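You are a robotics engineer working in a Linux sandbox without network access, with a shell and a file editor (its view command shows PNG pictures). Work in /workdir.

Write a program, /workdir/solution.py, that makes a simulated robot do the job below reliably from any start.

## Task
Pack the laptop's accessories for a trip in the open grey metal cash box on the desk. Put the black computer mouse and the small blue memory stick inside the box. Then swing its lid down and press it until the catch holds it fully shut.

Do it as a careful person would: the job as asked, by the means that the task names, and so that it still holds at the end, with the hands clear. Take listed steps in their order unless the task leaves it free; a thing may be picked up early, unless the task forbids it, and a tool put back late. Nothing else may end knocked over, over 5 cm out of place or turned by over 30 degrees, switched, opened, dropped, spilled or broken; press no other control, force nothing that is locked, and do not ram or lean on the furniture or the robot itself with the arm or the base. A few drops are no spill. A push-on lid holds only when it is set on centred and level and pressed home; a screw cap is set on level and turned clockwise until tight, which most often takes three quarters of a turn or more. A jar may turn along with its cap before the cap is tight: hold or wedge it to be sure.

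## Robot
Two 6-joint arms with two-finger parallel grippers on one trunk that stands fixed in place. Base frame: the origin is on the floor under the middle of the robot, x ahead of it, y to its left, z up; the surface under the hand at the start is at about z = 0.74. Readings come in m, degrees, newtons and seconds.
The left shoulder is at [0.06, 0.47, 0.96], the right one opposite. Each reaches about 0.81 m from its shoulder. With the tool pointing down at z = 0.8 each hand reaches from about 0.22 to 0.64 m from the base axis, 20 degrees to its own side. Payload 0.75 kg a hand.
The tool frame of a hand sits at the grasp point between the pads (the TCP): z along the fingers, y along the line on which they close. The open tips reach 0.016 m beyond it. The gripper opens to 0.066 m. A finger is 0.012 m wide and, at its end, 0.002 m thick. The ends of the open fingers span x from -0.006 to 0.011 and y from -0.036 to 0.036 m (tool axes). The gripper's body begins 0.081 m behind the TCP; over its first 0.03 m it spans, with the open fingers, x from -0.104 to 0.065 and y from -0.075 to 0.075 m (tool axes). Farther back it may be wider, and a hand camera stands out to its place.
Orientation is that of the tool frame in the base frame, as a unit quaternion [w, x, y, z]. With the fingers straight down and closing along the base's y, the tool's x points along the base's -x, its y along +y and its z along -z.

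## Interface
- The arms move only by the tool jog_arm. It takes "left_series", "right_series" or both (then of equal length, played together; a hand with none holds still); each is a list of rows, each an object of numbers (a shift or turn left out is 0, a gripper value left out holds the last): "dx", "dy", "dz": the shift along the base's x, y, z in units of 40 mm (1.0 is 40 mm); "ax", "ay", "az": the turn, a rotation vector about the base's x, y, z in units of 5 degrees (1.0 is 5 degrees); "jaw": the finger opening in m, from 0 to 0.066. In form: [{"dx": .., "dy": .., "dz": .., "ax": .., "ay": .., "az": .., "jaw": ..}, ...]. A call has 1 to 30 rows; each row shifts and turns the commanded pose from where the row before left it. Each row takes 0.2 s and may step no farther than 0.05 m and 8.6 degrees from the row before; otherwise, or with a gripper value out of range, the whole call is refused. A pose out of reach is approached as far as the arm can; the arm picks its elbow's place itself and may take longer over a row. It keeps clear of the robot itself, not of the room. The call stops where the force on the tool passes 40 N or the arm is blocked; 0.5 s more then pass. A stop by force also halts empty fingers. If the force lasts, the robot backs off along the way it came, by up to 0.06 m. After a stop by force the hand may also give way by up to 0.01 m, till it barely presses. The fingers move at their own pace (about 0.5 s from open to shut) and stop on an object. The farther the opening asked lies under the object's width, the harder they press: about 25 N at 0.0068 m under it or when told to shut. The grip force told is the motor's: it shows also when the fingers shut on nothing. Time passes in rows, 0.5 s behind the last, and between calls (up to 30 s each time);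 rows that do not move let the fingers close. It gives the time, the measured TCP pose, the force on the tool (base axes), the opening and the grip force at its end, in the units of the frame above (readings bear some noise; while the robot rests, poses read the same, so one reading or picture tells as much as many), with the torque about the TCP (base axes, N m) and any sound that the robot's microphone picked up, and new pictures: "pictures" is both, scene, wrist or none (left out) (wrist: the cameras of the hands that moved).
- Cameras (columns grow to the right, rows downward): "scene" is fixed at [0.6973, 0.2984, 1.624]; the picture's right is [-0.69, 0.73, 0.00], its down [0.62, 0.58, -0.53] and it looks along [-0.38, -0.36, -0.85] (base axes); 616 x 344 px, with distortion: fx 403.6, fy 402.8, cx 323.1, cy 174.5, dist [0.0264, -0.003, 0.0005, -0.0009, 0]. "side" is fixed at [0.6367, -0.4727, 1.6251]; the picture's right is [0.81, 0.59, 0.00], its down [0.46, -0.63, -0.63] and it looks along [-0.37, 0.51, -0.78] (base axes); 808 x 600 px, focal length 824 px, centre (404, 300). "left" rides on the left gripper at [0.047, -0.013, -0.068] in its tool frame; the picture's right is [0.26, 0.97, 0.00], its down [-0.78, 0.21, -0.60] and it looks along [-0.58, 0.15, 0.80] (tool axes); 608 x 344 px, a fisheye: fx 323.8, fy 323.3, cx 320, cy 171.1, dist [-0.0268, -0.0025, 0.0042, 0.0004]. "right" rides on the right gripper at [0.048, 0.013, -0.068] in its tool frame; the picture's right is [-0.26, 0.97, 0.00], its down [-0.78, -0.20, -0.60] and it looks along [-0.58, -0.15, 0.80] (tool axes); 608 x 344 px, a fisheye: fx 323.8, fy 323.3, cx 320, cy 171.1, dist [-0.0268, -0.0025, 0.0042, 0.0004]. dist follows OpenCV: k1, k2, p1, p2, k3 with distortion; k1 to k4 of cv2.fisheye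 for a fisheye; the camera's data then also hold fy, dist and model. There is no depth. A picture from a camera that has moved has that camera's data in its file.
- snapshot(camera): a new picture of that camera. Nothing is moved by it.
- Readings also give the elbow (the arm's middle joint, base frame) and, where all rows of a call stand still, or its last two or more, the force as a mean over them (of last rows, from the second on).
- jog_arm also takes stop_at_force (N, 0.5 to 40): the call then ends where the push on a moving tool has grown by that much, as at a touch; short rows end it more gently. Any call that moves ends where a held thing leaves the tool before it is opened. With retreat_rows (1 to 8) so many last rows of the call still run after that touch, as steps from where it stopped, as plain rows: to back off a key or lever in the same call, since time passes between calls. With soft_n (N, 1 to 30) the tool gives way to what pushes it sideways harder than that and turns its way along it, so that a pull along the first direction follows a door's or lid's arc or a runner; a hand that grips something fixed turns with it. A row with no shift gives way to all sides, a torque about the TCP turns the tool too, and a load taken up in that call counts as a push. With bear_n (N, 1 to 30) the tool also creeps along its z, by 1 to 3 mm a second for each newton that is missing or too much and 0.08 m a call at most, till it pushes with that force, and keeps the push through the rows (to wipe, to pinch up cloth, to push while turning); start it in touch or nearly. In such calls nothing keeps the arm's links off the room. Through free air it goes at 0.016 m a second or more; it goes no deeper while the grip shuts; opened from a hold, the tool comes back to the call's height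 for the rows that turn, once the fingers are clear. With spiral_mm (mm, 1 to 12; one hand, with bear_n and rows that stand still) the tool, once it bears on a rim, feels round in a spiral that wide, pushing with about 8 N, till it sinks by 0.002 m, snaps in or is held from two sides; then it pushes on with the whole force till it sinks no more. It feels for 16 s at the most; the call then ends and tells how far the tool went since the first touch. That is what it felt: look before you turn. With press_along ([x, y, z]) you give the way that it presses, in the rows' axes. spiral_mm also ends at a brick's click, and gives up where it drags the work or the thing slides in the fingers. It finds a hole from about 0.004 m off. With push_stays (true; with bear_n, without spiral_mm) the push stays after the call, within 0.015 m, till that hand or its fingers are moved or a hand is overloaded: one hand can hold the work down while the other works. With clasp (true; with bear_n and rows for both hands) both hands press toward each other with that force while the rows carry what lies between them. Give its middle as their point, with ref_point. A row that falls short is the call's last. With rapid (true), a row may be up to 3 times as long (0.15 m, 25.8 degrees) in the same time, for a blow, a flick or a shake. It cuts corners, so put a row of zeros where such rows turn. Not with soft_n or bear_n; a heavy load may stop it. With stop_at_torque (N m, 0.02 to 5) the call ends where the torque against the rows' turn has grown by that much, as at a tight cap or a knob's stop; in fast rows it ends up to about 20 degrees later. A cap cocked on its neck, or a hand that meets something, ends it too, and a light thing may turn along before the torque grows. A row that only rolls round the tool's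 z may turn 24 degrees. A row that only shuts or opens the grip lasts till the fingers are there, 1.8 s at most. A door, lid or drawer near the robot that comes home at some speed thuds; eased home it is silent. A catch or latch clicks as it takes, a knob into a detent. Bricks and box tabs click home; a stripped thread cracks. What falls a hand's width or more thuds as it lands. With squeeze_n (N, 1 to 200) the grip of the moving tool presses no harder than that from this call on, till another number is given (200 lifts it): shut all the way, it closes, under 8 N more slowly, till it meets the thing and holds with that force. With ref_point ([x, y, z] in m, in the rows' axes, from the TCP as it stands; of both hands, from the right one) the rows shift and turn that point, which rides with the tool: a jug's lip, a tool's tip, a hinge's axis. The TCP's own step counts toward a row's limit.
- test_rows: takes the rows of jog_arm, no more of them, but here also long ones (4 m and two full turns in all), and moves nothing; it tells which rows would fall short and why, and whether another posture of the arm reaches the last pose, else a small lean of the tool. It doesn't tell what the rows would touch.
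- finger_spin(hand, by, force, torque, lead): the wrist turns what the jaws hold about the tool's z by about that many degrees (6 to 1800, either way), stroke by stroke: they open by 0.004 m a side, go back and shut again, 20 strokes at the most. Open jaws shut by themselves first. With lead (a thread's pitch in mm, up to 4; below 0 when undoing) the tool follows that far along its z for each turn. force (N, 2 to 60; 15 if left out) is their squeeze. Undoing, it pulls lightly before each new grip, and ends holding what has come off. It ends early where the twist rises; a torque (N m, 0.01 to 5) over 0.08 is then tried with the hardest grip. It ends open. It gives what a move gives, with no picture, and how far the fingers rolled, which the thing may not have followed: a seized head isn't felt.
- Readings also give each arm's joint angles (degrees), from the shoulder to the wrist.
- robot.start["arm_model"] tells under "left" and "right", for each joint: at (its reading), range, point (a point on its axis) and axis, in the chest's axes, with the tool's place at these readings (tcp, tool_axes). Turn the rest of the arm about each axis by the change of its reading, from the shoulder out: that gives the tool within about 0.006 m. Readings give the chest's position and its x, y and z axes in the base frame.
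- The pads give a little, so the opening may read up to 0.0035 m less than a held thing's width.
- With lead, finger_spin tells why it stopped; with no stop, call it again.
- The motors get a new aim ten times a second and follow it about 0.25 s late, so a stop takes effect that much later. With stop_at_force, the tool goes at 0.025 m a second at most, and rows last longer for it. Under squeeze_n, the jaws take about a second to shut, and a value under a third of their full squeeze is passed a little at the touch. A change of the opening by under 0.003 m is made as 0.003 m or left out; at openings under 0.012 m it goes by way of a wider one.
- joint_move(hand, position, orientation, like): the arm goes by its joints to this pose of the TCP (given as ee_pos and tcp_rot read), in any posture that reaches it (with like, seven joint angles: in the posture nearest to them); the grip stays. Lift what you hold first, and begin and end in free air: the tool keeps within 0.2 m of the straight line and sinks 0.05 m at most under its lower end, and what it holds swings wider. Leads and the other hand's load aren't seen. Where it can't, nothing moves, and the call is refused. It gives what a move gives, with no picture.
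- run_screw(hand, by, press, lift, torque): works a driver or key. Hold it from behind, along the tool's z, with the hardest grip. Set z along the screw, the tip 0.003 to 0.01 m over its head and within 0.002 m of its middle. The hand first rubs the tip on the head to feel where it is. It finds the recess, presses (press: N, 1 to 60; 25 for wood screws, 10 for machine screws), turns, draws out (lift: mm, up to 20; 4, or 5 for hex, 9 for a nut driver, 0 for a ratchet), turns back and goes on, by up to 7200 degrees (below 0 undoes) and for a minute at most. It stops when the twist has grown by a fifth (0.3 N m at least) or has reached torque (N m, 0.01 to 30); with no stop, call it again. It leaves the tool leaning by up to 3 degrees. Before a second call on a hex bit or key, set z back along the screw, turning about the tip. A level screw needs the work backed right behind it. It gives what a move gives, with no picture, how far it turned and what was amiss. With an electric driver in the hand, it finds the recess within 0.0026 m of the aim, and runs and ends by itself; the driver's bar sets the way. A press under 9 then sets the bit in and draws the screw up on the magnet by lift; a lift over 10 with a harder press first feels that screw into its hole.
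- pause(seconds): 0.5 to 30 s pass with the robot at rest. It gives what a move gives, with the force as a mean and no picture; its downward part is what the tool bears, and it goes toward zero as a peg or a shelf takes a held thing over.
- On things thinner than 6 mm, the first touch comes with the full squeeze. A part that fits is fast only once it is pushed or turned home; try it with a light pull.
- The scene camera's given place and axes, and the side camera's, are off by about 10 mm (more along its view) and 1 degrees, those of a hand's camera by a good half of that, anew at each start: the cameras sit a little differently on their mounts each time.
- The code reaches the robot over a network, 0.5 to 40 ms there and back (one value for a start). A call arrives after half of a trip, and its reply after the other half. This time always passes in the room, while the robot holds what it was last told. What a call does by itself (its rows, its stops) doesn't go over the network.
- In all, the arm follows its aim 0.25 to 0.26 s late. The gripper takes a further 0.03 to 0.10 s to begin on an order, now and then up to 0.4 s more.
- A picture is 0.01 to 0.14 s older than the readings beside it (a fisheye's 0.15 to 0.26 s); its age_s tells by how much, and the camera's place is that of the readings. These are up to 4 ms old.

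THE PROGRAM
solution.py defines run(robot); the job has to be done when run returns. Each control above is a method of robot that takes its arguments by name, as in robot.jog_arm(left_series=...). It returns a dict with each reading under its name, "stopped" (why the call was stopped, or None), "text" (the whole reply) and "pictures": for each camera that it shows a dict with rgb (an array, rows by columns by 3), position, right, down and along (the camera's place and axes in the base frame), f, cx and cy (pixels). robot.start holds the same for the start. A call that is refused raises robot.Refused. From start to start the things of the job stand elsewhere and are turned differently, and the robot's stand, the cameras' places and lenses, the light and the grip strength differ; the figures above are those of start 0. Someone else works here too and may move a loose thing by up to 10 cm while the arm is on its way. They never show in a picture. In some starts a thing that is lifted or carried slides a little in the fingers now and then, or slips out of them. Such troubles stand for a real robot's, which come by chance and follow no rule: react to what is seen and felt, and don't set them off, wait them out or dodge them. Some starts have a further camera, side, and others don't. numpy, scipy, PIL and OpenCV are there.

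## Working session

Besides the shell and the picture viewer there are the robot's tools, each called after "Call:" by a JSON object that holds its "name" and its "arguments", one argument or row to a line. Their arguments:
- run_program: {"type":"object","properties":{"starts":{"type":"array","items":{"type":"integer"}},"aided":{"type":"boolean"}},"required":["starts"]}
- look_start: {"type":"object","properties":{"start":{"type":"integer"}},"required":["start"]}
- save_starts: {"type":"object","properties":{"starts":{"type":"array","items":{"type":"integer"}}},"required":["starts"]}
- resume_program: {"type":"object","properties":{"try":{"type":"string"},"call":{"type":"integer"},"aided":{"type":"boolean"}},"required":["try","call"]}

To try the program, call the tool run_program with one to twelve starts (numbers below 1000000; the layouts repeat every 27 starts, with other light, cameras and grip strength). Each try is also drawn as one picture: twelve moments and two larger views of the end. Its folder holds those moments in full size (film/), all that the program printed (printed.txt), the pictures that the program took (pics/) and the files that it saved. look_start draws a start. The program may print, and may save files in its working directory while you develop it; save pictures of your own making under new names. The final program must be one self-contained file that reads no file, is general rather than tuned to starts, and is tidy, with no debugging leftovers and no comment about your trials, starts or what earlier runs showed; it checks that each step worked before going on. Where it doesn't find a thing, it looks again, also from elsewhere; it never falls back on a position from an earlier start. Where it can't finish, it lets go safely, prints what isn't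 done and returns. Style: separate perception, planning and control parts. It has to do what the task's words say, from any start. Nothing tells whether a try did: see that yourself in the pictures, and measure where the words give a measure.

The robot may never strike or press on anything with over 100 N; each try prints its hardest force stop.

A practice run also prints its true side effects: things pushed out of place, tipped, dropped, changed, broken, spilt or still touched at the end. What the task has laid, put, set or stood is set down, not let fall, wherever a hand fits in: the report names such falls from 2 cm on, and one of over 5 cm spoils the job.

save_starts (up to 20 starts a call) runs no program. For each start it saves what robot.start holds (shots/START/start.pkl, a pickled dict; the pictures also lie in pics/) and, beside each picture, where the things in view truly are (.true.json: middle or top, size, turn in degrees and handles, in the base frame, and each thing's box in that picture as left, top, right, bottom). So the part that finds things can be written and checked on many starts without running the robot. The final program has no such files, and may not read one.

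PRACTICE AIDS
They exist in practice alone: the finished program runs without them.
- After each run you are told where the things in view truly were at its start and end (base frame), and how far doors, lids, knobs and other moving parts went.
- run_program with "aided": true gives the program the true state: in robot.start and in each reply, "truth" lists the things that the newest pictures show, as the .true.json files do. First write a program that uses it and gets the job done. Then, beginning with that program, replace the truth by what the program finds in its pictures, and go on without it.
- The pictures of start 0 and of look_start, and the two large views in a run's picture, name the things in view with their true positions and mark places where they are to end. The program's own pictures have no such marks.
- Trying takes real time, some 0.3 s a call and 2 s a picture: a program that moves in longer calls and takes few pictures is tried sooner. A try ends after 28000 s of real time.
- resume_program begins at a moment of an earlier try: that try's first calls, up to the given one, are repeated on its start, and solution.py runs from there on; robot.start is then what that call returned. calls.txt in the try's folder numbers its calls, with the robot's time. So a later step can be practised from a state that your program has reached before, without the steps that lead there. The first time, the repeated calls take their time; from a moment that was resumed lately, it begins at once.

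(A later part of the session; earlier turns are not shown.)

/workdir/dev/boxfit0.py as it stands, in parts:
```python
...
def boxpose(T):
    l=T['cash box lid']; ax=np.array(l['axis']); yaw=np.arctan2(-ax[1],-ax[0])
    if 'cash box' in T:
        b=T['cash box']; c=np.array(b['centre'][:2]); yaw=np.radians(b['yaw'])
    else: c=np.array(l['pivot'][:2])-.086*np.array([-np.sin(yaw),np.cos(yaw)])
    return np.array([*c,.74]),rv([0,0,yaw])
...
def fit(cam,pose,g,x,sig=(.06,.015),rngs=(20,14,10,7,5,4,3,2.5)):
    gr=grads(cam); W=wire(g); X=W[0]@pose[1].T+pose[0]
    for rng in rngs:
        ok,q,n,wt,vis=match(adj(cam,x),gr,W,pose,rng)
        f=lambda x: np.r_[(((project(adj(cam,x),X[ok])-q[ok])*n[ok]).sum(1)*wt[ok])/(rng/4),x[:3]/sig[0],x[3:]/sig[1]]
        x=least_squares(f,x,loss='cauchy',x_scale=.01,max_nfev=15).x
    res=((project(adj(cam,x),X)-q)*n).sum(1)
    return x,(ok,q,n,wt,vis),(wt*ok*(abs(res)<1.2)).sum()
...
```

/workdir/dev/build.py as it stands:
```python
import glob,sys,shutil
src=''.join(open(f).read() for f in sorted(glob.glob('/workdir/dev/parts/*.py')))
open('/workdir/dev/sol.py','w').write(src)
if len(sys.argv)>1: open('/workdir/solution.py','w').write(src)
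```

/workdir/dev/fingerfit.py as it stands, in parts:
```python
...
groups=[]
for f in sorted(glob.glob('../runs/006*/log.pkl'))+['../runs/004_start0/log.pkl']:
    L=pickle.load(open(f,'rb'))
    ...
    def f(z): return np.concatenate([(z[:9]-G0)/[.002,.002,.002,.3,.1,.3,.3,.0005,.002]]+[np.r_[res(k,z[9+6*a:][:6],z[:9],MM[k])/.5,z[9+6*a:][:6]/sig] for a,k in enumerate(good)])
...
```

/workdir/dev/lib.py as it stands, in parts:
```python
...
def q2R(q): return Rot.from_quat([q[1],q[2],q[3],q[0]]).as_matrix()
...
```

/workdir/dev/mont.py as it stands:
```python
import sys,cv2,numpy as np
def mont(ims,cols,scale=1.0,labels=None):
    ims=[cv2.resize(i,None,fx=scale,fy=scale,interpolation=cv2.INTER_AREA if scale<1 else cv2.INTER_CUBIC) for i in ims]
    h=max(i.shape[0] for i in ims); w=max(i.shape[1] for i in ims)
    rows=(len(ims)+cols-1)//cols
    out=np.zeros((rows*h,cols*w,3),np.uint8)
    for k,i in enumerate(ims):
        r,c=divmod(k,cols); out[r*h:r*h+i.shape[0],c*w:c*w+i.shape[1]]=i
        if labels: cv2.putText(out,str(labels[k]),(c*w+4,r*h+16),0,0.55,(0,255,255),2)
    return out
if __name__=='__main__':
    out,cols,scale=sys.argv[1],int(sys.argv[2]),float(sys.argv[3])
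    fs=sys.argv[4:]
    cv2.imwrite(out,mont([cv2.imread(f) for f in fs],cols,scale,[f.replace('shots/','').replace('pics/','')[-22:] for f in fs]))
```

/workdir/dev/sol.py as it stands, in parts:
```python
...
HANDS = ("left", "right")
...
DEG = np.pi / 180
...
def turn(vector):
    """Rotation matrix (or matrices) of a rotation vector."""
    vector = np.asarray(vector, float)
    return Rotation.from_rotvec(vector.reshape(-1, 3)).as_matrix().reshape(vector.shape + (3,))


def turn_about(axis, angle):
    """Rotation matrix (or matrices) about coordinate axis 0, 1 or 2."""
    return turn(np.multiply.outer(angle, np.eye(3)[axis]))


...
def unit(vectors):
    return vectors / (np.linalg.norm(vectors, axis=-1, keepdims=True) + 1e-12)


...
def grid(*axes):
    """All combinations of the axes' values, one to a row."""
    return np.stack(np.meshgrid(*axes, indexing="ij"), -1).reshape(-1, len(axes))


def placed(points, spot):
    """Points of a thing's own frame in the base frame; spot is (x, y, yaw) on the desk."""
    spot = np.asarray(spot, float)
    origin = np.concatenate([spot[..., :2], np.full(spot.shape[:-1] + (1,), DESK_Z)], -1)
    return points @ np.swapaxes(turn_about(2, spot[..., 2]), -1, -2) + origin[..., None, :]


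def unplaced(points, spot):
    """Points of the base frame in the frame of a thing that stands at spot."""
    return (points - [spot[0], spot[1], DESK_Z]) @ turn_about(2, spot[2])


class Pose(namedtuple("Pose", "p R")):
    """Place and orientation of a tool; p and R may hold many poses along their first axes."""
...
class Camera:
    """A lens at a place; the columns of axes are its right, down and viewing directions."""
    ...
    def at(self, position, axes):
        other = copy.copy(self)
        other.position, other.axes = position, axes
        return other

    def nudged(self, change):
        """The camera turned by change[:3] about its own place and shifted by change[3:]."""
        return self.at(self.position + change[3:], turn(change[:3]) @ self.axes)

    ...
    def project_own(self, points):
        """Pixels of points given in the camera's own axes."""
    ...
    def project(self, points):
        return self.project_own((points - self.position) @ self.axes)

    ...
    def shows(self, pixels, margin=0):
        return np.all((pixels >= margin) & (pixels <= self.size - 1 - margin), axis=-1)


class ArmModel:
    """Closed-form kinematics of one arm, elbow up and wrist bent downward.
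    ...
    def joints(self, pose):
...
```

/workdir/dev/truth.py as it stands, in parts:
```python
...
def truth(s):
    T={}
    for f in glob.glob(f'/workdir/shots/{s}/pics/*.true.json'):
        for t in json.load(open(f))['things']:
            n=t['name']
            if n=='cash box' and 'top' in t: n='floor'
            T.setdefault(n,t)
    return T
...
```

View /tmp/a.png

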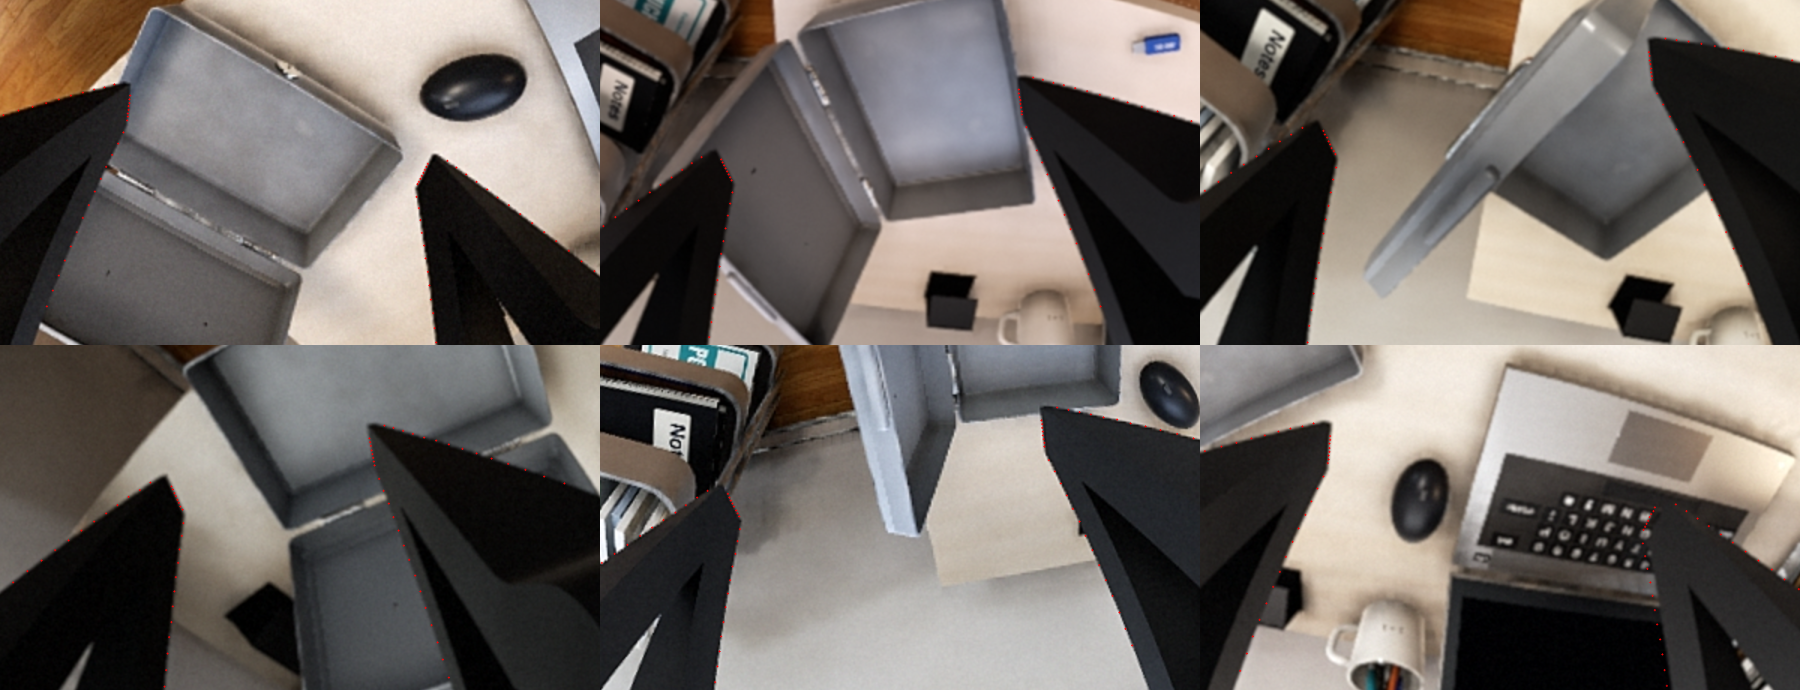

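```bash
cd /workdir
cd dev; cat > parts/20_views.py <<'E'


# =============================================================================
# Perception: pictures, edges and the hand cameras
# =============================================================================

TIP_Z = 0.016        # the fingertips, along the tool's z
PAD_X = 0.0025       # the middle of the pads, along the tool's x
FULL_OPEN = 0.066


def sample(image, pixels, smooth=True):
    """Values of an image at pixels of any shape; zero outside the image."""
    flat = pixels.reshape(-1, 2).astype(np.float32)
    padded = np.resize(flat, (len(flat) // 1024 + 1, 1024, 2)) if len(flat) else np.zeros((1, 1, 2), np.float32)
    values = cv2.remap(image, padded, None, cv2.INTER_LINEAR if smooth else cv2.INTER_NEAREST)
    return values.reshape((-1,) + image.shape[2:])[:len(flat)].reshape(pixels.shape[:-1] + image.shape[2:])


def normals_in_picture(camera, points, tangents):
    """Pixels of points on edges, and the edges' unit normals there."""
    pixels = camera.project(points)
    along = unit(camera.project(points + 0.001 * tangents) - pixels)
    return pixels, np.stack([-along[..., 1], along[..., 0]], -1)


def robust_fit(residuals, start, prior, spread, steps=3):
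    """Gauss-Newton fit that discounts residuals beyond 1; returns parameters and covariance."""
    x = np.array(start, float)
    information = np.diag(1 / spread ** 2) if np.ndim(spread) == 1 else np.linalg.inv(spread)
    for _ in range(steps):
        r = residuals(x)
        jacobian = np.stack([(residuals(x + step) - r) / 1e-5 for step in np.eye(len(x)) * 1e-5], -1)
        weighted = jacobian.T / (1 + r * r)
        normal = weighted @ jacobian + information
        x -= np.linalg.solve(normal, weighted @ r + information @ (x - prior))
    return x, np.linalg.inv(normal)


def dark_rim(grey, pixels, outward, reach):
    """Near each pixel, the sharpest step from dark to bright along its outward normal.

    Returns the steps' pixels and whether each is a clear one.
    """
    offsets = np.arange(-reach - 2, reach + 2.1, 0.5)
    line = pixels[:, None] + offsets[:, None] * outward[:, None]
    values = sample(grey, line)
    inside, outside = values[:, :-8], values[:, 8:]
    rise = values[:, 6:-2] - values[:, 2:-6]
    contrast = (outside - inside) / (outside + inside + 15)
    best = np.argmax(rise * np.clip(contrast, 0, 0.4) * np.exp(-0.5 * (offsets[4:-4] / reach) ** 2), 1)
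    rows = np.arange(len(pixels))
    return line[rows, best + 4], (contrast[rows, best] > 0.2) & (inside[rows, best] > 0)


def finger_edges(opening, back):
    """Outline of both fingers as a hand camera sees it: points, tangents and outward directions."""
    points, tangents, outward = [], [], []
    across = np.linspace(0.0013, 0.0072, 8)
    for side in (-1, 1):
        mirror = np.array([1, side, 1])
        for start, way, lengths, out in (
                ([-0.0022, 0, TIP_Z], [-0.354, 0.098, -1], back[::-1], [-1, 0, 0]),
                ([-0.0022, 0, TIP_Z], [1, 0, 0], across, [0, -1, 0]),
                ([0.0076, 0.0021, TIP_Z], [0.204, 0.426, -1], back, [1, 1, 0])):
            points.append((np.add(start, [0, opening / 2, 0]) + np.outer(lengths, way)) * mirror)
            tangents.append(np.tile(way * mirror, (len(lengths), 1)))
            outward.append(np.tile(out * mirror, (len(lengths), 1)))
    return np.concatenate(points), unit(np.concatenate(tangents)), np.concatenate(outward)


class HandEye:
    """Where a hand's camera sits on the tool, measured on the outline of the open fingers."""
    SPREAD = np.array([0.008] * 3 + [0.005] * 3)

    def __init__(self, data, pose):
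        given = Camera(data)
        self.nominal = given.at((given.position - pose.p) @ pose.R, pose.R.T @ given.axes)
        self.change = np.zeros(6)
        self.support = 0.0
        self.brightest = np.zeros(data["rgb"].shape[:2], np.float32)

    @property
    def mount(self):
        return self.nominal.nudged(self.change)

    def learn(self, rgb):
        """Adds a picture with empty, fully open fingers; only they are dark in all of these."""
        self.brightest = np.maximum(self.brightest, cv2.GaussianBlur(rgb.mean(2, dtype=np.float32), (0, 0), 0.7))
        points, tangents, outward = finger_edges(FULL_OPEN, np.linspace(0.002, 0.04, 14))
        trials = [self._fit(change, points, tangents, outward)
                  for change in [self.change] + self._guesses(points, tangents, outward)]
        self.support, self.change = max(trials, key=lambda trial: trial[0])

    def _outline(self, camera, points, tangents, outward):
        pixels, normals = normals_in_picture(camera, points, tangents)
        facing = np.sum((camera.project(points + 0.001 * outward) - pixels) * normals, -1, keepdims=True)
        return pixels, normals * np.sign(facing)

    def _guesses(self, points, tangents, outward):
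        if self.support > 0.9:
            return []
        shifts = grid(*[np.arange(-0.014, 0.0141, 0.00175)] * 3)
        pixels, normals = self._outline(self.nominal, points - shifts[:, None], tangents, outward)
        bright, dark = (sample(self.brightest, pixels + side * normals) for side in (5, -5))
        score = np.clip((bright - dark) / (bright + dark + 15), -0.2, 0.5).mean(1)
        return [np.r_[0, 0, 0, shifts[i]] for i in np.argsort(-score)[:3]]

    def _fit(self, change, points, tangents, outward):
        for reach in (9, 6, 4, 3):
            pixels, normals = self._outline(self.nominal.nudged(change), points, tangents, outward)
            found, clear = dark_rim(self.brightest, pixels, normals, reach)

            def misses(x):
                return np.sum((self.nominal.nudged(x).project(points) - found) * normals, -1)[clear]
            change, _ = robust_fit(lambda x: misses(x) * 4 / reach, change, np.zeros(6), self.SPREAD)
        return np.sum(np.abs(misses(change)) < 1) / len(points), change

    def finger_mask(self, opening):
        """The part of the picture that the fingers hide, with a margin."""
        mask = np.zeros(self.brightest.shape, np.uint8)
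        outline = self.mount.project(finger_edges(opening, np.linspace(0.001, 0.085, 24))[0])
        for finger in np.split(outline, 2):
            cv2.fillPoly(mask, [np.round(finger).astype(np.int32)], 1)
        margin = 9 if self.support > 0.5 else 31
        return cv2.dilate(mask, cv2.getStructuringElement(cv2.MORPH_ELLIPSE, (margin, margin)))


class View:
    """A picture with its camera, how far off that camera may be, and what is derived from it."""
    DIRECTIONS = 8

    def __init__(self, rgb, camera, spread, hidden=None):
        self.camera = camera
        self.spread = np.repeat(spread, 3)
        self.seen = np.ones(rgb.shape[:2], np.uint8) if hidden is None else 1 - hidden
        self.rgb = cv2.GaussianBlur(rgb.astype(np.float32), (0, 0), 0.8)
        self.grey = self.rgb.mean(2) + 0.01
        tone = np.sqrt(self.rgb + 4)
        self.slopes = [cv2.Sobel(tone, -1, 1, 0) / 8, cv2.Sobel(tone, -1, 0, 1) / 8]
        self._edge_maps = {}

    def sees(self, pixels):
        return sample(self.seen, pixels, smooth=False) > 0

    def pixels_per_metre(self, point):
        return self.camera.focal[0] / np.linalg.norm(point - self.camera.position)

    @staticmethod
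    def _edge_strength(slope_x, slope_y, normals):
        across = np.linalg.norm(slope_x * normals[..., :1] + slope_y * normals[..., 1:], axis=-1)
        along = np.linalg.norm(slope_y * normals[..., :1] - slope_x * normals[..., 1:], axis=-1)
        return np.maximum(across - 1.5 * along, 0)

    def edge_near(self, pixels, normals, reach):
        """How well an edge with these normals runs within reach of the pixels (about 0 to 1)."""
        size = 2 * int(reach) + 1
        if size not in self._edge_maps:
            maps = []
            for angle in np.arange(self.DIRECTIONS) * np.pi / self.DIRECTIONS:
                strength = self._edge_strength(*self.slopes, np.float32([np.cos(angle), np.sin(angle)]))
                strength = cv2.blur(strength / (strength + 0.4), (3, 3)) * self.seen
                maps.append(cv2.blur(cv2.dilate(strength, np.ones((size, size))), (size, size)))
            maps = np.array(maps)
            self._edge_maps[size] = (maps - 0.7 * maps.mean(0)) * self.seen
        direction = np.round(np.arctan2(normals[..., 1], normals[..., 0]) * self.DIRECTIONS / np.pi)
        column, row = np.moveaxis(np.clip(pixels + 0.5, 0, self.camera.size - 1).astype(int), -1, 0)
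        return self._edge_maps[size][direction.astype(int) % self.DIRECTIONS, row, column] * self.camera.shows(pixels)

    def edge_along(self, pixels, normals, reach):
        """The most fitting edge on each normal: its pixel and a weight (0 where there is none)."""
        offsets = np.arange(-reach, reach + 0.1, 0.5)
        line = pixels[:, None] + offsets[:, None] * normals[:, None]
        strength = self._edge_strength(*(sample(slope, line) for slope in self.slopes), normals[:, None])
        strength *= self.sees(line) & (strength > 0.1)
        peak = np.zeros(strength.shape, bool)
        peak[:, 1:-1] = (strength[:, 1:-1] >= strength[:, :-2]) & (strength[:, 1:-1] > strength[:, 2:])
        weight = peak * strength / (strength + 0.4)
        rows, best = np.arange(len(pixels)), np.argmax(weight * np.exp(-(offsets / reach) ** 2), 1)
        return line[rows, best], weight[rows, best]
E
cat > parts/22_shapes.py <<'E'


# =============================================================================
# Perception: rigid things with straight edges (cash box, laptop)
# =============================================================================

BOX_HALF = np.array([0.124, 0.081])   # box frame: x along the hinge, y toward it
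BOX_RIM = 0.053
BOX_FLOOR = 0.004
LID_OPEN = 105 * DEG
LID_LENGTH = 0.167
LID_THICK = 0.021
LAPTOP_HALF = np.array([0.16, 0.11])  # laptop frame: x along the hinge, y toward it
LAPTOP_THICK = 0.017
SCREEN_OPEN = 113 * DEG
SCREEN_LENGTH = 0.22

Fit = namedtuple("Fit", "spot changes support")


def hinged(pivot_y, pivot_z, angle):
    """Maps (along the hinge, out from it, through the leaf) of a lid into its thing's frame."""
    def point(along, out, through):
        return np.stack(np.broadcast_arrays(
            along, pivot_y - out * np.cos(angle) + through * np.sin(angle),
            pivot_z + out * np.sin(angle) + through * np.cos(angle)), -1)
    return point


def lid_point(angle, along, out, through):
    return hinged(0.086, 0.054, angle)(along, out, through)


def rectangle(point, half, low, high, trim=0.012):
    """The four sides, short of their corners, of a rectangle mapped by point(a, b)."""
    return ([(point(-half + trim, b), point(half - trim, b)) for b in (low, high)]
            + [(point(a, low + trim), point(a, high - trim)) for a in (-half, half)])


def tray(point, half, low, high, bottom, top):
    """The bottom and four walls of a tray mapped by point(a, b, c), each as three corners."""
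    corners = [(-half, low), (half, low), (half, high), (-half, high)]
    walls = [(point(*a, bottom), point(*b, bottom), point(*a, top))
             for a, b in zip(corners, corners[1:] + corners[:1])]
    return walls + [tuple(point(*corners[i], bottom) for i in (0, 1, 3))]


class Shape:
    """Points on a thing's edges and the faces that hide them, in the thing's own frame."""

    def __init__(self, edges, faces, spacing=0.011):
        points, tangents = [], []
        for start, end in np.array(edges, float):
            count = int(np.linalg.norm(end - start) / spacing) + 2
            points.append(np.linspace(start, end, count))
            tangents.append(np.tile(unit(end - start), (count, 1)))
        self.points, self.tangents = np.concatenate(points), np.concatenate(tangents)
        faces = np.array(faces, float)
        self.origins, self.sides = faces[:, 0], faces[:, 1:] - faces[:, :1]
        self.normals = np.cross(self.sides[:, 0], self.sides[:, 1])
        self.skin = (self.origins[:, None] + grid([0.2, 0.5, 0.8], [0.3, 0.7]) @ self.sides).reshape(-1, 3)

    def blocks(self, points, eye):
        """Whether a face lies between each point and the eye."""
        sight = eye - points
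        share = (np.sum(self.origins * self.normals, 1) - points @ self.normals.T) / (sight @ self.normals.T + 1e-12)
        hits = points[:, None] + share[..., None] * sight[:, None] - self.origins
        within = np.einsum("pfk,fsk->pfs", hits, self.sides) / np.sum(self.sides ** 2, -1)
        return np.any((share > 1e-4) & (share < 1) & np.all((within > 0) & (within < 1), -1), 1)

    def visible_edges(self, spot, eye):
        """Points and tangents, in the thing's own frame, that can be seen from the eye."""
        free = ~self.blocks(self.points, unplaced(eye, spot))
        return self.points[free], self.tangents[free]


def box_shape(angle):
    def body(a, b, c):
        return np.array([a, b, c])

    def lid(a, b, c):
        return lid_point(angle, a, b, c)
    (long, short), inset = BOX_HALF, 0.0015
    edges = (rectangle(lambda a, b: body(a, b, BOX_RIM), long, -short, short)
             + rectangle(lambda a, b: body(a, b, 0.004), long, -short, short)
             + rectangle(lambda a, b: lid(a, b, LID_THICK), long, 0.004, LID_LENGTH))
    if angle > 5 * DEG:
        edges += rectangle(lambda a, b: lid(a, b, 0), long, 0.004, LID_LENGTH)
        edges += rectangle(lambda a, b: body(a, b, 0.003), long - 0.004, 0.004 - short, short - 0.004)
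    faces = (tray(body, long - inset, inset - short, short - inset, 0.001, BOX_RIM - inset)
             + tray(lid, long - inset, 0.004 + inset, LID_LENGTH - inset, LID_THICK - inset, -inset * (angle == 0)))
    return Shape(edges, faces)


OPEN_BOX, SHUT_BOX = box_shape(LID_OPEN), box_shape(0.0)


def match_edges(shape, view, camera, spot, reach):
    """Pairs the visible edge points with the picture's edges."""
    points, tangents = shape.visible_edges(spot, camera.position)
    pixels, normals = normals_in_picture(camera, placed(points, spot), tangents @ turn_about(2, spot[2]).T)
    shown = view.sees(pixels) & camera.shows(pixels, 3)
    found, weights = view.edge_along(pixels[shown], normals[shown], reach)
    return points[shown], found, normals[shown], weights


def fit_shape(shape, views, spot, spot_spread, changes, reaches, prior=None):
    """Fits the thing's spot and the views' camera errors together.

    The support of a view is (weight of the edge points that match, number of points in view).
    """
    x = np.concatenate([spot, *changes])
    prior = np.r_[spot if prior is None else prior, np.zeros(6 * len(views))]
    spread = np.concatenate([spot_spread] + [view.spread for view in views])

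    def cameras(x):
        return [view.camera.nudged(change) for view, change in zip(views, x[3:].reshape(-1, 6))]

    def misses(x):
        return [np.sum((camera.project(placed(points, x[:3])) - found) * normals, -1)
                for camera, (points, found, normals, _) in zip(cameras(x), matches)]

    for reach in reaches:
        matches = [match_edges(shape, view, camera, x[:3], reach) for view, camera in zip(views, cameras(x))]
        weights = np.concatenate([match[3] for match in matches])
        x, _ = robust_fit(lambda x: np.concatenate(misses(x)) * weights * 3.5 / reach, x, prior, spread, 2)
    support = [(np.sum(np.minimum(2 * match[3], 1) * (np.abs(miss) < 1.2)), len(miss))
               for match, miss in zip(matches, misses(x))]
    return Fit(x[:3], list(x[3:].reshape(-1, 6)), support)


def quality(support):
    """One figure for a view's support: the matching share, less when little is in view."""
    return support[0] / (support[1] + 25)


def register(shape, view, spot, spot_spread, trials=2500, kept=6):
    """Fits one view to a thing whose spot is roughly known, from many starting guesses."""
    rng = np.random.default_rng(0)
    camera = view.camera
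    points, tangents = (part[::2] for part in shape.visible_edges(spot, camera.position))
    spots = spot + rng.normal(size=(trials, 3)) * spot_spread
    changes = rng.normal(size=(trials, 6)) * view.spread
    axes = turn(changes[:, :3]) @ camera.axes
    own = [(placed(part, spots) - (camera.position + changes[:, 3:])[:, None]) @ axes
           for part in (points, points + 0.001 * tangents)]
    pixels = camera.project_own(own[0])
    along = camera.project_own(own[1]) - pixels
    reach = 5 if camera.fisheye else 2
    score = view.edge_near(pixels, np.stack([-along[..., 1], along[..., 0]], -1), reach).sum(1)
    fits = [fit_shape(shape, [view], spots[i], spot_spread, [changes[i]],
                      (2.5 * reach, 2 * reach, 1.5 * reach, max(reach, 3), 3, 2.5), prior=spot)
            for i in np.argsort(-score)[:kept]]
    return max(fits, key=lambda fit: quality(fit.support[0]))
E
python3 build.py; cat > handerr.py <<'E'
from sol import *
import pickle,glob,time
from lib import q2R
from truth import *
from boxfit0 import boxpose
from mont import mont
def pose(r,h): return Pose(np.array(r[h+'_ee_pos']),q2R(r[h+'_tcp_rot']))
def tspot(s):
    c,R=boxpose(truth(s)); return np.array([c[0],c[1],np.arctan2(R[1,0],R[0,0])])
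def overlay(view,shape,fit,i=0,k=1):
    cam=view.camera.nudged(fit.changes[i]); im=cv2.resize(view.rgb[...,::-1].astype(np.uint8),None,fx=k,fy=k)
    im[cv2.resize(view.seen,None,fx=k,fy=k)==0]+=np.uint8([0,30,0])
    for p in cam.project(placed(shape.visible_edges(fit.spot,cam.position)[0],fit.spot)): cv2.circle(im,tuple(np.round(p*k).astype(int)),1,(0,0,255),-1)
    return im
if __name__=='__main__':
  ims=[];out=[]
  for s in(1,6,12):
    L=pickle.load(open(f'../runs/006_start{s}/log.pkl','rb')); st=L[0][1]
    for h in HANDS:
        eye=HandEye(st['pictures'][h],pose(st,h)); A=ArmModel(st['arm_model'][h],np.array(st['chest position']))
        V=[(t,r) for t,r in L if h in r['pictures']]
        for t,r in V[:6]:
            if r[h+'_gripper_width']>.065: eye.learn(r['pictures'][h]['rgb'])
        print(s,h,'eye',round(eye.support,2),np.round(eye.change*1000,1))
        for t,r in V:
            if t!='box': continue
            P=pose(r,h); m=eye.mount; cam=m.at(P.p+P.R@m.position,P.R@m.axes)
            v=View(r['pictures'][h]['rgb'],cam,(.05,.012),eye.finger_mask(r[h+'_gripper_width']))
            t0=time.time(); f=register(OPEN_BOX,v,tspot(s),np.array([1e-4]*3)); c=f.changes[0]
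            tcp=cam.position+c[3:]+turn(c[:3])@(P.p-cam.position)-P.p; j=A.joints(P); Rz=turn_about(2,j[0])
            print('  q %.2f n %3d'%(quality(f.support[0]),f.support[0][1]),'rot(arm frame)',np.round(c[:3]@Rz/DEG,1),'tool',np.round(c[:3]@P.R/DEG,1),'tcp',np.round(tcp@Rz*1000),np.round(j/DEG))
            ims.append(overlay(v,OPEN_BOX,f)); out.append((s,h,j,P,c,tcp,quality(f.support[0])))
  pickle.dump(out,open('handerr.pkl','wb')); print(time.time()-t0)
  cv2.imwrite('/tmp/a.png',mont(ims[::4][:12],3,.8))
E
time python3 handerr.py
```

```text
1 left eye 1.0 [-1.6  0.8 -5.7  6.7  1.4 -3.2]
  q 0.70 n 189 rot(arm frame) [ 1.9  1.7 -2.7] tool [0.6 2.  3.1] tcp [-3.  1.  7.] [-46.  58.  11.   5.  94.  65.]
  q 0.72 n 194 rot(arm frame) [ 1.5  1.7 -2.9] tool [-1.4  2.1  2.6] tcp [ 8. -1. -1.] [-46.  49.  18.  -8. 110.   1.]
  q 0.60 n 190 rot(arm frame) [ 1.3  1.2 -3.2] tool [-1.8  0.4  3.2] tcp [-2.  2.  3.] [-59.  46.  14.  -7.  96. -49.]
  q 0.64 n 194 rot(arm frame) [ 2.1  2.9 -1.8] tool [-2.6  1.9  2.4] tcp [ 7. -4. -1.] [-67.  53.   1.  14.  92. -11.]
  q 0.71 n 192 rot(arm frame) [ 1.7  0.4 -3.1] tool [-1.2  0.8  3.2] tcp [-2.  3. -4.] [-49.  50.  19.  -9.  97. -10.]
  q 0.69 n 177 rot(arm frame) [ 1.7  2.7 -2.9] tool [0.5 2.6 3.5] tcp [10. -0.  0.] [-45.  49.  18.   7.  99.  40.]
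  q 0.60 n 174 rot(arm frame) [ 0.8  1.4 -3.3] tool [ 0.3 -0.4  3.7] tcp [-2.  8. -5.] [-60.  48.  10.  16.  85. 120.]
  q 0.60 n 208 rot(arm frame) [ 0.8  2.3 -4.2] tool [0.8 2.8 3.9] tcp [10.  5.  2.] [-40.  46.  13.  -7. 105.  35.]
  q 0.60 n 162 rot(arm frame) [ 1.   2.2 -4.5] tool [1.4 1.8 4.6] tcp [11.  6. -0.] [-42.  55.   9.   1.  93.  53.]
1 right eye 1.0 [-5.2 -2.7 -0.7  4.3  6.6 -3. ]
  q 0.73 n 138 rot(arm frame) [-0.2  0.5 -4.4] tool [-0.2  0.3  4.4] tcp [-8.  0. -4.] [ 23.  53.  16.   4. 104. -96.]
  q 0.50 n 178 rot(arm frame) [-0.4  2.1 -3. ] tool [ 0.7 -0.5  3.5] tcp [ 0. -3. -3.] [36. 40. 10. 24. 96. 88.]
  q 0.54 n 145 rot(arm frame) [-0.4  0.5 -3.2] tool [0.  0.6 3.2] tcp [-4. -1. -2.] [ 33.  67.  -2.   1.  88. -40.]
  q 0.72 n 232 rot(arm frame) [-1.  -0.1 -3.3] tool [ 1.1 -0.4  3.3] tcp [-3. -2. -4.] [ 72.  65.   5. -12.  95.  48.]
  q 0.66 n 155 rot(arm frame) [ 1.7  0.2 -2.6] tool [-1.2  1.3  2.5] tcp [-8. -6. -8.] [29. 52.  9. 26. 94. 83.]
  q 0.67 n 179 rot(arm frame) [-0.4  1.2 -3.2] tool [0.3 0.4 3.4] tcp [-5. -0. -2.] [32. 68. -7. 16. 85. -5.]
  q 0.62 n 126 rot(arm frame) [ 0.5  1.  -4. ] tool [-0.7 -0.1  4.1] tcp [-3. -4. -3.] [  41.   40.   19.    5.   96. -132.]
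  q 0.72 n 149 rot(arm frame) [ 0.4  1.1 -3.8] tool [-0.5  0.3  3.9] tcp [-6.  3. -8.] [ 21.  74.   2.   7.  82. -82.]
  q 0.59 n 161 rot(arm frame) [-0.3  0.6 -3.5] tool [-0.2  1.3  3.3] tcp [-1. -0. -2.] [ 34.  67.   3.  -4.  81. -57.]
6 left eye 0.75 [-1.9 11.4 -1.4 -0.6 -1.3  6. ]
  q 0.60 n 229 rot(arm frame) [ 2.1 -1.1 -1.6] tool [-2.4  0.2  1.5] tcp [-0.  9. -4.] [-68.  58.   3.  12.  88.  43.]
  q 0.68 n 248 rot(arm frame) [ 2.6 -0.6 -0.2] tool [-1.8  1.9  0.5] tcp [ 2.  3. -7.] [-55.  54.  17.   2.  99.  62.]
  q 0.56 n 164 rot(arm frame) [ 3.3  2.4 -0.1] tool [-3.6  1.6 -0.7] tcp [ 9. -4. 16.] [-58.  49.  17. -15. 110. -16.]
  q 0.59 n 224 rot(arm frame) [ 4.2 -0.5 -0.9] tool [-1.5  4.   1. ] tcp [ 2. -3. -2.] [-79.  49.   8.  28.  91.  85.]
  q 0.59 n 154 rot(arm frame) [ 2.8 -0.5 -1.4] tool [-2.3 -1.6  1.5] tcp [ 0.  5. -6.] [-62.  56.   5. -12.  94. -33.]
  q 0.66 n 141 rot(arm frame) [ 3.3  0.1 -0.4] tool [ 1.9 -2.2  1.6] tcp [ 3. -1. -6.] [ -64.   43.   21.   -6.   88. -135.]
  q 0.57 n 204 rot(arm frame) [ 3.   0.3 -1.1] tool [-2.4  2.   0.9] tcp [ 3.  1. -3.] [-46.  43.   6. -17.  96.  27.]
  q 0.59 n 217 rot(arm frame) [ 0.1 -1.1 -0.4] tool [-1.2  0.   0.3] tcp [-2. 16. -6.] [-63.  44.  21.   5.  99.  91.]
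  q 0.59 n 154 rot(arm frame) [ 2.8 -0.4 -1.3] tool [-2.6 -0.5  1.5] tcp [ 2.  5. -5.] [-61.  54.   6.  -2.  92.  -5.]
6 right eye 0.94 [ 3.6 -0.   1.4 -1.6 -7.6 -1.1]
  q 0.58 n 204 rot(arm frame) [ 2.9 -3.2  0.2] tool [ 4.1 -0.8  0.9] tcp [-6.  2. -2.] [  40.   63.    3.  -12.   84. -121.]
  q 0.66 n 184 rot(arm frame) [ 3.2 -1.7  0.6] tool [ 2.  -3.  -0.6] tcp [ 1. -0. -3.] [ 23.  53.  16.   4. 104. -96.]
  q 0.64 n 137 rot(arm frame) [ 2.  -1.7 -0.6] tool [-2.7 -0.1  0.1] tcp [ 3. 14. -0.] [48. 76. -1.  5. 97. 40.]
  q 0.68 n 166 rot(arm frame) [ 2.7 -3.  -0.3] tool [-2.2  3.4 -0.4] tcp [-2.  5. -0.] [ 40.  69.   5.  16.  92. 105.]
  q 0.59 n 218 rot(arm frame) [ 2.8 -1.9 -0.5] tool [-2.4  2.4 -0.1] tcp [4. 6. 1.] [56. 66.  4. 13. 96. 81.]
  q 0.59 n 186 rot(arm frame) [ 2.8 -1.9  0.6] tool [ 2.7 -2.1  0.1] tcp [-1.  5. -5.] [  53.   66.    2.  -22.   94. -108.]
  q 0.68 n 191 rot(arm frame) [ 2.6 -2.7 -0.7] tool [-1.9  3.3  0.3] tcp [1. 5. 3.] [ 41.  73.   2.  16.  85. 107.]
  q 0.68 n 159 rot(arm frame) [ 3.4 -2.6  0.7] tool [-2.4 -3.6 -0. ] tcp [  2.   1. -11.] [ 55. 100.   3.  -7.  88. -18.]
  q 0.67 n 142 rot(arm frame) [ 1.5 -2.2  0.7] tool [ 2.6 -1.   0.2] tcp [-0. 14. -8.] [  61.   70.   -5.  -21.   83. -101.]
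12 left eye 1.0 [-8.9  2.5  1.  -8.5  5.1  4.3]
  q 0.71 n 133 rot(arm frame) [0.8 0.2 0.8] tool [-0.7 -0.6 -0.7] tcp [-7. -3. -5.] [-59.  47.  13.  -7.  95. -49.]
  q 0.61 n 134 rot(arm frame) [1.2 1.2 1.1] tool [-1.5  0.8 -1.1] tcp [-3. -5. -2.] [-49.  48.  17. -10.  98. -10.]
  q 0.59 n 119 rot(arm frame) [-1.   1.5  0.9] tool [-1.4 -0.6 -1.4] tcp [ 8. -5.  7.] [ -65.   42.   22.   -6.   89. -136.]
  q 0.66 n 224 rot(arm frame) [0.8 1.4 0.9] tool [-0.2  1.3 -1.3] tcp [-5. -0.  3.] [-46.  44.   6. -18.  97.  27.]
  q 0.59 n 199 rot(arm frame) [1.3 0.7 1. ] tool [-1.4  0.5 -0.9] tcp [-15.  -5.   3.] [-60.  54.   6.  -3.  92.  -5.]
  q 0.60 n 128 rot(arm frame) [-3.1  2.4  0.2] tool [-3.3 -0.7 -2. ] tcp [  3.  12. -12.] [ -55.   48.    7.   -9.   71. -150.]
  q 0.59 n 169 rot(arm frame) [1.4 1.4 2. ] tool [-1.7  1.2 -2. ] tcp [-4. -8.  1.] [-55.  52.   8.  -4.  93.  -2.]
  q 0.65 n 216 rot(arm frame) [-0.3 -0.5  1.9] tool [ 0.3  0.2 -2. ] tcp [-7.  1. -6.] [-71.  48.  15.  21.  87. 109.]
  q 0.66 n 160 rot(arm frame) [1.6 0.3 1.2] tool [-0.   1.8 -0.9] tcp [-6. -6. -2.] [-54.  44.  15.  -5.  95.  82.]
12 right eye 1.0 [-5.6 -5.5  0.2 -4.6 -0.6  1.2]
  q 0.64 n 146 rot(arm frame) [ 0.6 -1.  -1.3] tool [-1.  -0.   1.4] tcp [ -1.  12. -12.] [ 66.  90.   0. -12.  97.  40.]
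  q 0.62 n 195 rot(arm frame) [ 3.5  0.2 -1.2] tool [ 1.3 -3.1  1.6] tcp [ 0. -2. -3.] [  40.   63.    3.  -12.   84. -121.]
  q 0.63 n 123 rot(arm frame) [ 3.2  0.2 -0.2] tool [ 0.2 -3.2  0.3] tcp [ 1.  1. -2.] [ 23.  54.  15.   4. 103. -96.]
  q 0.62 n 227 rot(arm frame) [ 2.1 -0.6 -1.2] tool [-2.2  0.9  0.8] tcp [-2.  5. -0.] [47. 75. -1.  5. 98. 40.]
  q 0.55 n 181 rot(arm frame) [ 2.4  0.5 -1.4] tool [0.7 2.2 1.6] tcp [4. 3. 5.] [ 40.  69.   5.  16.  92. 106.]
  q 0.68 n 198 rot(arm frame) [ 1.8  0.6 -0.3] tool [0.9 1.7 0.4] tcp [ 1.  7. -5.] [ 72.  61.  10. -11.  93.  95.]
  q 0.50 n 159 rot(arm frame) [ 3.7  0.3 -1.3] tool [ 0.4 -3.8  0.9] tcp [ 0. -3. -2.] [  53.   65.    2.  -22.   94. -108.]
  q 0.62 n 184 rot(arm frame) [ 1.   0.7 -0.9] tool [0.7 0.7 1.2] tcp [3. 9. 5.] [ 41.  74.   2.  17.  84. 106.]
  q 0.69 n 157 rot(arm frame) [ 2.8 -1.  -1.1] tool [-2.3 -1.6  1.4] tcp [  1.   6. -11.] [ 55. 100.   3.  -7.  88. -18.]
0.19192814826965332
real	0m12.816s
user	0m12.409s
sys	0m0.541s
```

View /tmp/a.png

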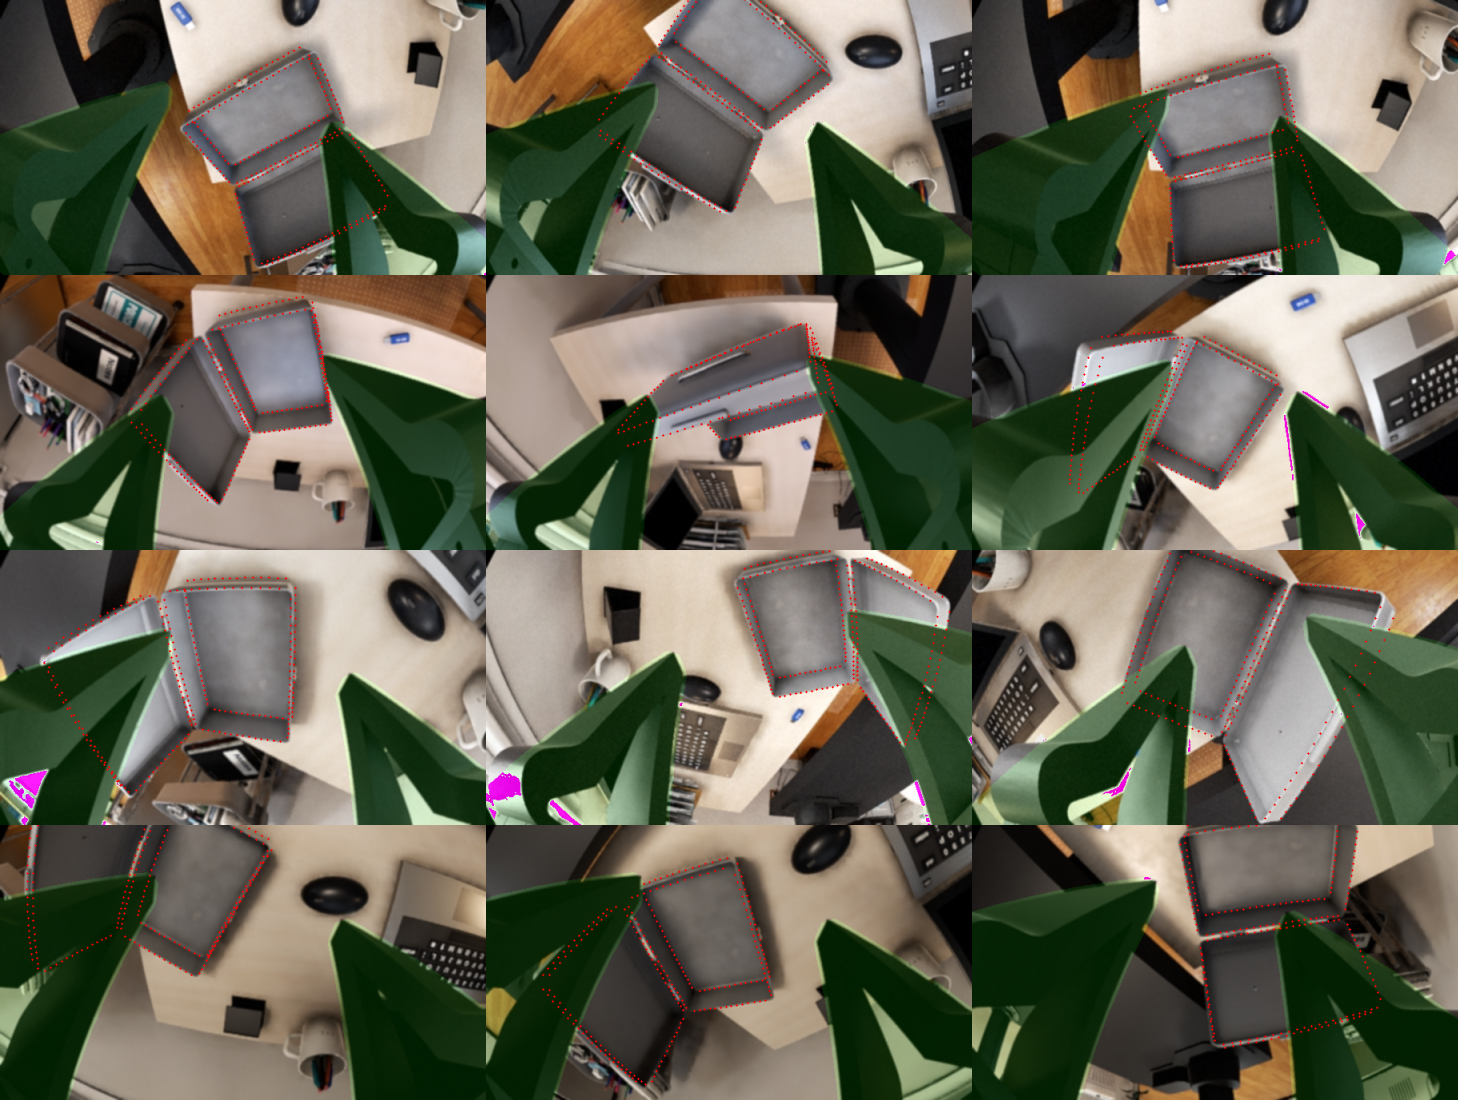

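```bash
cd /workdir
cd dev; cat > boxfit1.py <<'E'
from sol import *
import sol
from handerr import *
from scipy.optimize import least_squares
from scipy.sparse import lil_matrix
G0=dict(A=.124,Bb=.081,Bf=.081,H=.053,z0=.004,i0=.001,w=.004,zf=.003,LA=.124,r0=.004,r1=.167,h0=.0,T=.021,iT=.001,TA=.001)
def shape(g):
    body=lambda a,b,c:np.array([a,b,c]); lid=lambda a,b,c:lid_point(LID_OPEN,a,b,c); e=.0015
    E=(rectangle(lambda a,b:body(a,b,g['H']),g['A'],-g['Bf'],g['Bb'])+rectangle(lambda a,b:body(a,b,g['z0']),g['A']-g['i0'],g['i0']-g['Bf'],g['Bb']-g['i0'])
      +rectangle(lambda a,b:body(a,b,g['zf']),g['A']-g['w'],g['w']-g['Bf'],g['Bb']-g['w'])+rectangle(lambda a,b:lid(a,b,g['h0']),g['LA'],g['r0'],g['r1'])+rectangle(lambda a,b:lid(a,b,g['T']),g['LA']-g['TA'],g['r0']+g['iT'],g['r1']-g['iT']))
    E=np.array(E); n=[22,22,14,14]*5
    return np.concatenate([np.linspace(a,b,k) for (a,b),k in zip(E,n)]),np.concatenate([np.tile(unit(b-a),(k,1)) for (a,b),k in zip(E,n)]),np.repeat(np.arange(20),n)
V=[]
for s,run in((1,'006_start1'),(6,'006_start6'),(12,'006_start12'),(0,'004_start0')):
    L=pickle.load(open(f'../runs/{run}/log.pkl','rb')); st=L[0][1]
    for h in HANDS:
        eye=HandEye(st['pictures'][h],pose(st,h)); A=ArmModel(st['arm_model'][h],np.array(st['chest position']))
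        W=[(t,r) for t,r in L if h in r['pictures']]
        for t,r in W:
            if r[h+'_gripper_width']>.065: eye.learn(r['pictures'][h]['rgb'])
        for t,r in W:
            if t!='box' and t[0]!='v': continue
            P=pose(r,h); m=eye.mount; cam=m.at(P.p+P.R@m.position,P.R@m.axes)
            v=View(r['pictures'][h]['rgb'],cam,(.05,.008),eye.finger_mask(r[h+'_gripper_width']))
            f=register(OPEN_BOX,v,tspot(s),np.array([1e-4]*3)); V.append([v,tspot(s),f.changes[0],(s,h,A.joints(P),P)])
nw=len(V)
for s in range(40):
    if s==22: continue
    d=start(s)['pictures']['side']; v=View(d['rgb'],Camera(d),(.015,.012)); f=register(OPEN_BOX,v,tspot(s),np.array([1e-4]*3)); V.append([v,tspot(s),f.changes[0],None])
g=dict(G0); keys=list(g); nk=len(keys)
for it,reach in enumerate((5,5,4,4,3,3)):
    P,T,K=shape(g); M=[]
    P0=shape(G0)[0]
    for v,sp,c,_ in V:
        cam=v.camera.nudged(c); vis=~OPEN_BOX.blocks(shape({**G0,'i0':0,'iT':0,'TA':0})[0],unplaced(cam.position,sp))
        px,n=normals_in_picture(cam,placed(P,sp),T@turn_about(2,sp[2]).T); vis&=v.sees(px)&cam.shows(px,3)
        q,w=v.edge_along(px[vis],n[vis],reach); M.append((vis,q,n[vis],w))
    def f(z):
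        P=shape(dict(zip(keys,z)))[0]; r=[(z[:nk]-list(G0.values()))/np.where(np.array(keys)=='H',.0001,.001)]
        for a,(v,sp,_,_) in enumerate(V):
            vis,q,n,w=M[a]; x=z[nk+6*a:][:6]; r+=[((v.camera.nudged(x).project(placed(P[vis],sp))-q)*n).sum(1)*w/.8,x/v.spread*1.5]
        return np.concatenate(r)
    z0=np.r_[list(g.values()),np.concatenate([v[2] for v in V])]; sp=lil_matrix((len(f(z0)),len(z0))); sp[:,:nk]=1; o=nk
    for a in range(len(V)): n=M[a][0].sum()+6; sp[o:o+n,nk+6*a:nk+6*a+6]=1; o+=n
    z=least_squares(f,z0,loss='soft_l1',x_scale='jac',jac_sparsity=sp,max_nfev=12).x; g=dict(zip(keys,z[:nk]))
    for a in range(len(V)): V[a][2]=z[nk+6*a:][:6]
    print({k:round(float(v)*1000,1) for k,v in g.items()})
P,T,K=shape(g); R={k:[] for k in range(20)}
for (v,sp,c,_),(vis,q,n,w) in zip(V[:nw],M):
    e=((v.camera.nudged(c).project(placed(P[vis],sp))-q)*n).sum(1)
    for k,ee,ww in zip(K[vis],e,w): R[k].append((abs(ee) if ww>0 else 9,ww))
print([(k,round(np.mean(np.array(R[k])[:,0]<1.2),2),round(np.mean(np.array(R[k])[:,1]),2)) for k in R if R[k]])
out=[(s,h,j,P,c,v.camera.position+c[3:]+turn(c[:3])@(P.p-v.camera.position)-P.p) for v,sp,c,(s,h,j,P) in V[:nw]]
pickle.dump(out,open('handerr.pkl','wb'))
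for key in sorted({o[:2] for o in out}):
    O=[o for o in out if o[:2]==key]; rb=np.array([o[4][:3] for o in O])/DEG; ra=np.array([o[4][:3]@turn_about(2,o[2][0]) for o in O])/DEG; t=np.array([o[5] for o in O])*1000
    print(key,'base',rb.mean(0).round(1),rb.std(0).round(1),'arm sd',ra.std(0).round(1),'tcp',t.mean(0).round(1),t.std(0).round(1))
E
time python3 boxfit1.py 2>&1 | sed 's/np.float64//g'
```

```text
{'A': 123.9, 'Bb': 81.3, 'Bf': 83.1, 'H': 53.0, 'z0': 3.7, 'i0': 2.2, 'w': 4.7, 'zf': 1.5, 'LA': 123.9, 'r0': 2.9, 'r1': 168.1, 'h0': -1.0, 'T': 21.1, 'iT': 0.1, 'TA': 1.2}
{'A': 123.7, 'Bb': 81.5, 'Bf': 83.8, 'H': 53.0, 'z0': 3.9, 'i0': 3.3, 'w': 4.8, 'zf': 1.1, 'LA': 123.8, 'r0': 2.5, 'r1': 168.3, 'h0': -0.9, 'T': 21.3, 'iT': -0.2, 'TA': 1.5}
{'A': 123.7, 'Bb': 81.5, 'Bf': 84.1, 'H': 53.0, 'z0': 4.6, 'i0': 3.5, 'w': 5.0, 'zf': 1.3, 'LA': 123.8, 'r0': 2.5, 'r1': 168.3, 'h0': -1.0, 'T': 21.3, 'iT': -0.3, 'TA': 1.6}
{'A': 123.7, 'Bb': 81.5, 'Bf': 84.3, 'H': 53.0, 'z0': 4.9, 'i0': 3.7, 'w': 5.2, 'zf': 1.3, 'LA': 123.7, 'r0': 2.5, 'r1': 168.4, 'h0': -1.0, 'T': 21.3, 'iT': -0.3, 'TA': 1.7}
{'A': 123.7, 'Bb': 81.3, 'Bf': 84.4, 'H': 53.0, 'z0': 4.7, 'i0': 3.9, 'w': 5.3, 'zf': 1.5, 'LA': 123.7, 'r0': 2.5, 'r1': 168.3, 'h0': -1.1, 'T': 21.2, 'iT': -0.3, 'TA': 1.7}
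{'A': 123.7, 'Bb': 81.2, 'Bf': 84.5, 'H': 53.0, 'z0': 4.6, 'i0': 4.0, 'w': 5.3, 'zf': 1.4, 'LA': 123.8, 'r0': 2.4, 'r1': 168.3, 'h0': -1.1, 'T': 21.2, 'iT': -0.3, 'TA': 1.8}
[(0, (0.86), (0.73)), (1, (0.74), (0.68)), (2, (0.88), (0.78)), (3, (0.8), (0.77)), (4, (0.73), (0.63)), (5, (0.75), (0.67)), (6, (0.79), (0.79)), (7, (0.77), (0.68)), (8, (0.7), (0.55)), (9, (0.72), (0.6)), (10, (0.77), (0.59)), (11, (0.57), (0.58)), (12, (0.75), (0.68)), (13, (0.92), (0.75)), (14, (0.8), (0.76)), (15, (0.85), (0.74)), (16, (0.85), (0.66)), (17, (0.89), (0.78)), (18, (0.85), (0.73)), (19, (0.7), (0.57))]
(0, 'right') base [-2.  -2.8  0.6] [1.6 1.2 0.9] arm sd [1.2 1.  0.9] tcp [ 2.1 -2.3 -0.8] [4.5 4.6 7. ]
(1, 'left') base [ 2.1  0.  -3.2] [0.7 0.5 0.3] arm sd [0.4 0.7 0.3] tcp [2.8 2.  2.2] [2.1 4.1 2.7]
(1, 'right') base [-0.6  1.4 -3.4] [0.8 0.8 0.3] arm sd [0.8 0.6 0.3] tcp [ 0.4 -1.2 -0.7] [1.6 2.6 3.4]
(6, 'left') base [ 1.7 -2.2 -0.7] [1.3 1.2 0.5] arm sd [1.5 0.8 0.5] tcp [ 6.3 -1.9  1.2] [6.6 5.6 7. ]
(6, 'right') base [ 3.6 -0.1  0. ] [0.3 0.9 0.5] arm sd [0.2 0.4 0.5] tcp [-5.5  3.9  0.6] [1.6 2.3 3.1]
(12, 'left') base [1.1 0.8 0.7] [1.8 2.1 0.5] arm sd [2.6 0.9 0.5] tcp [ 0.4  2.6 -3.1] [10.7 13.   8. ]
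(12, 'right') base [ 1.9  1.5 -1.1] [0.5 1.1 0.2] arm sd [0.7 0.8 0.2] tcp [-2.8  2.3  1.4] [3.7 2.6 6.5]
real	0m42.108s
user	0m46.823s
sys	0m2.322s
```

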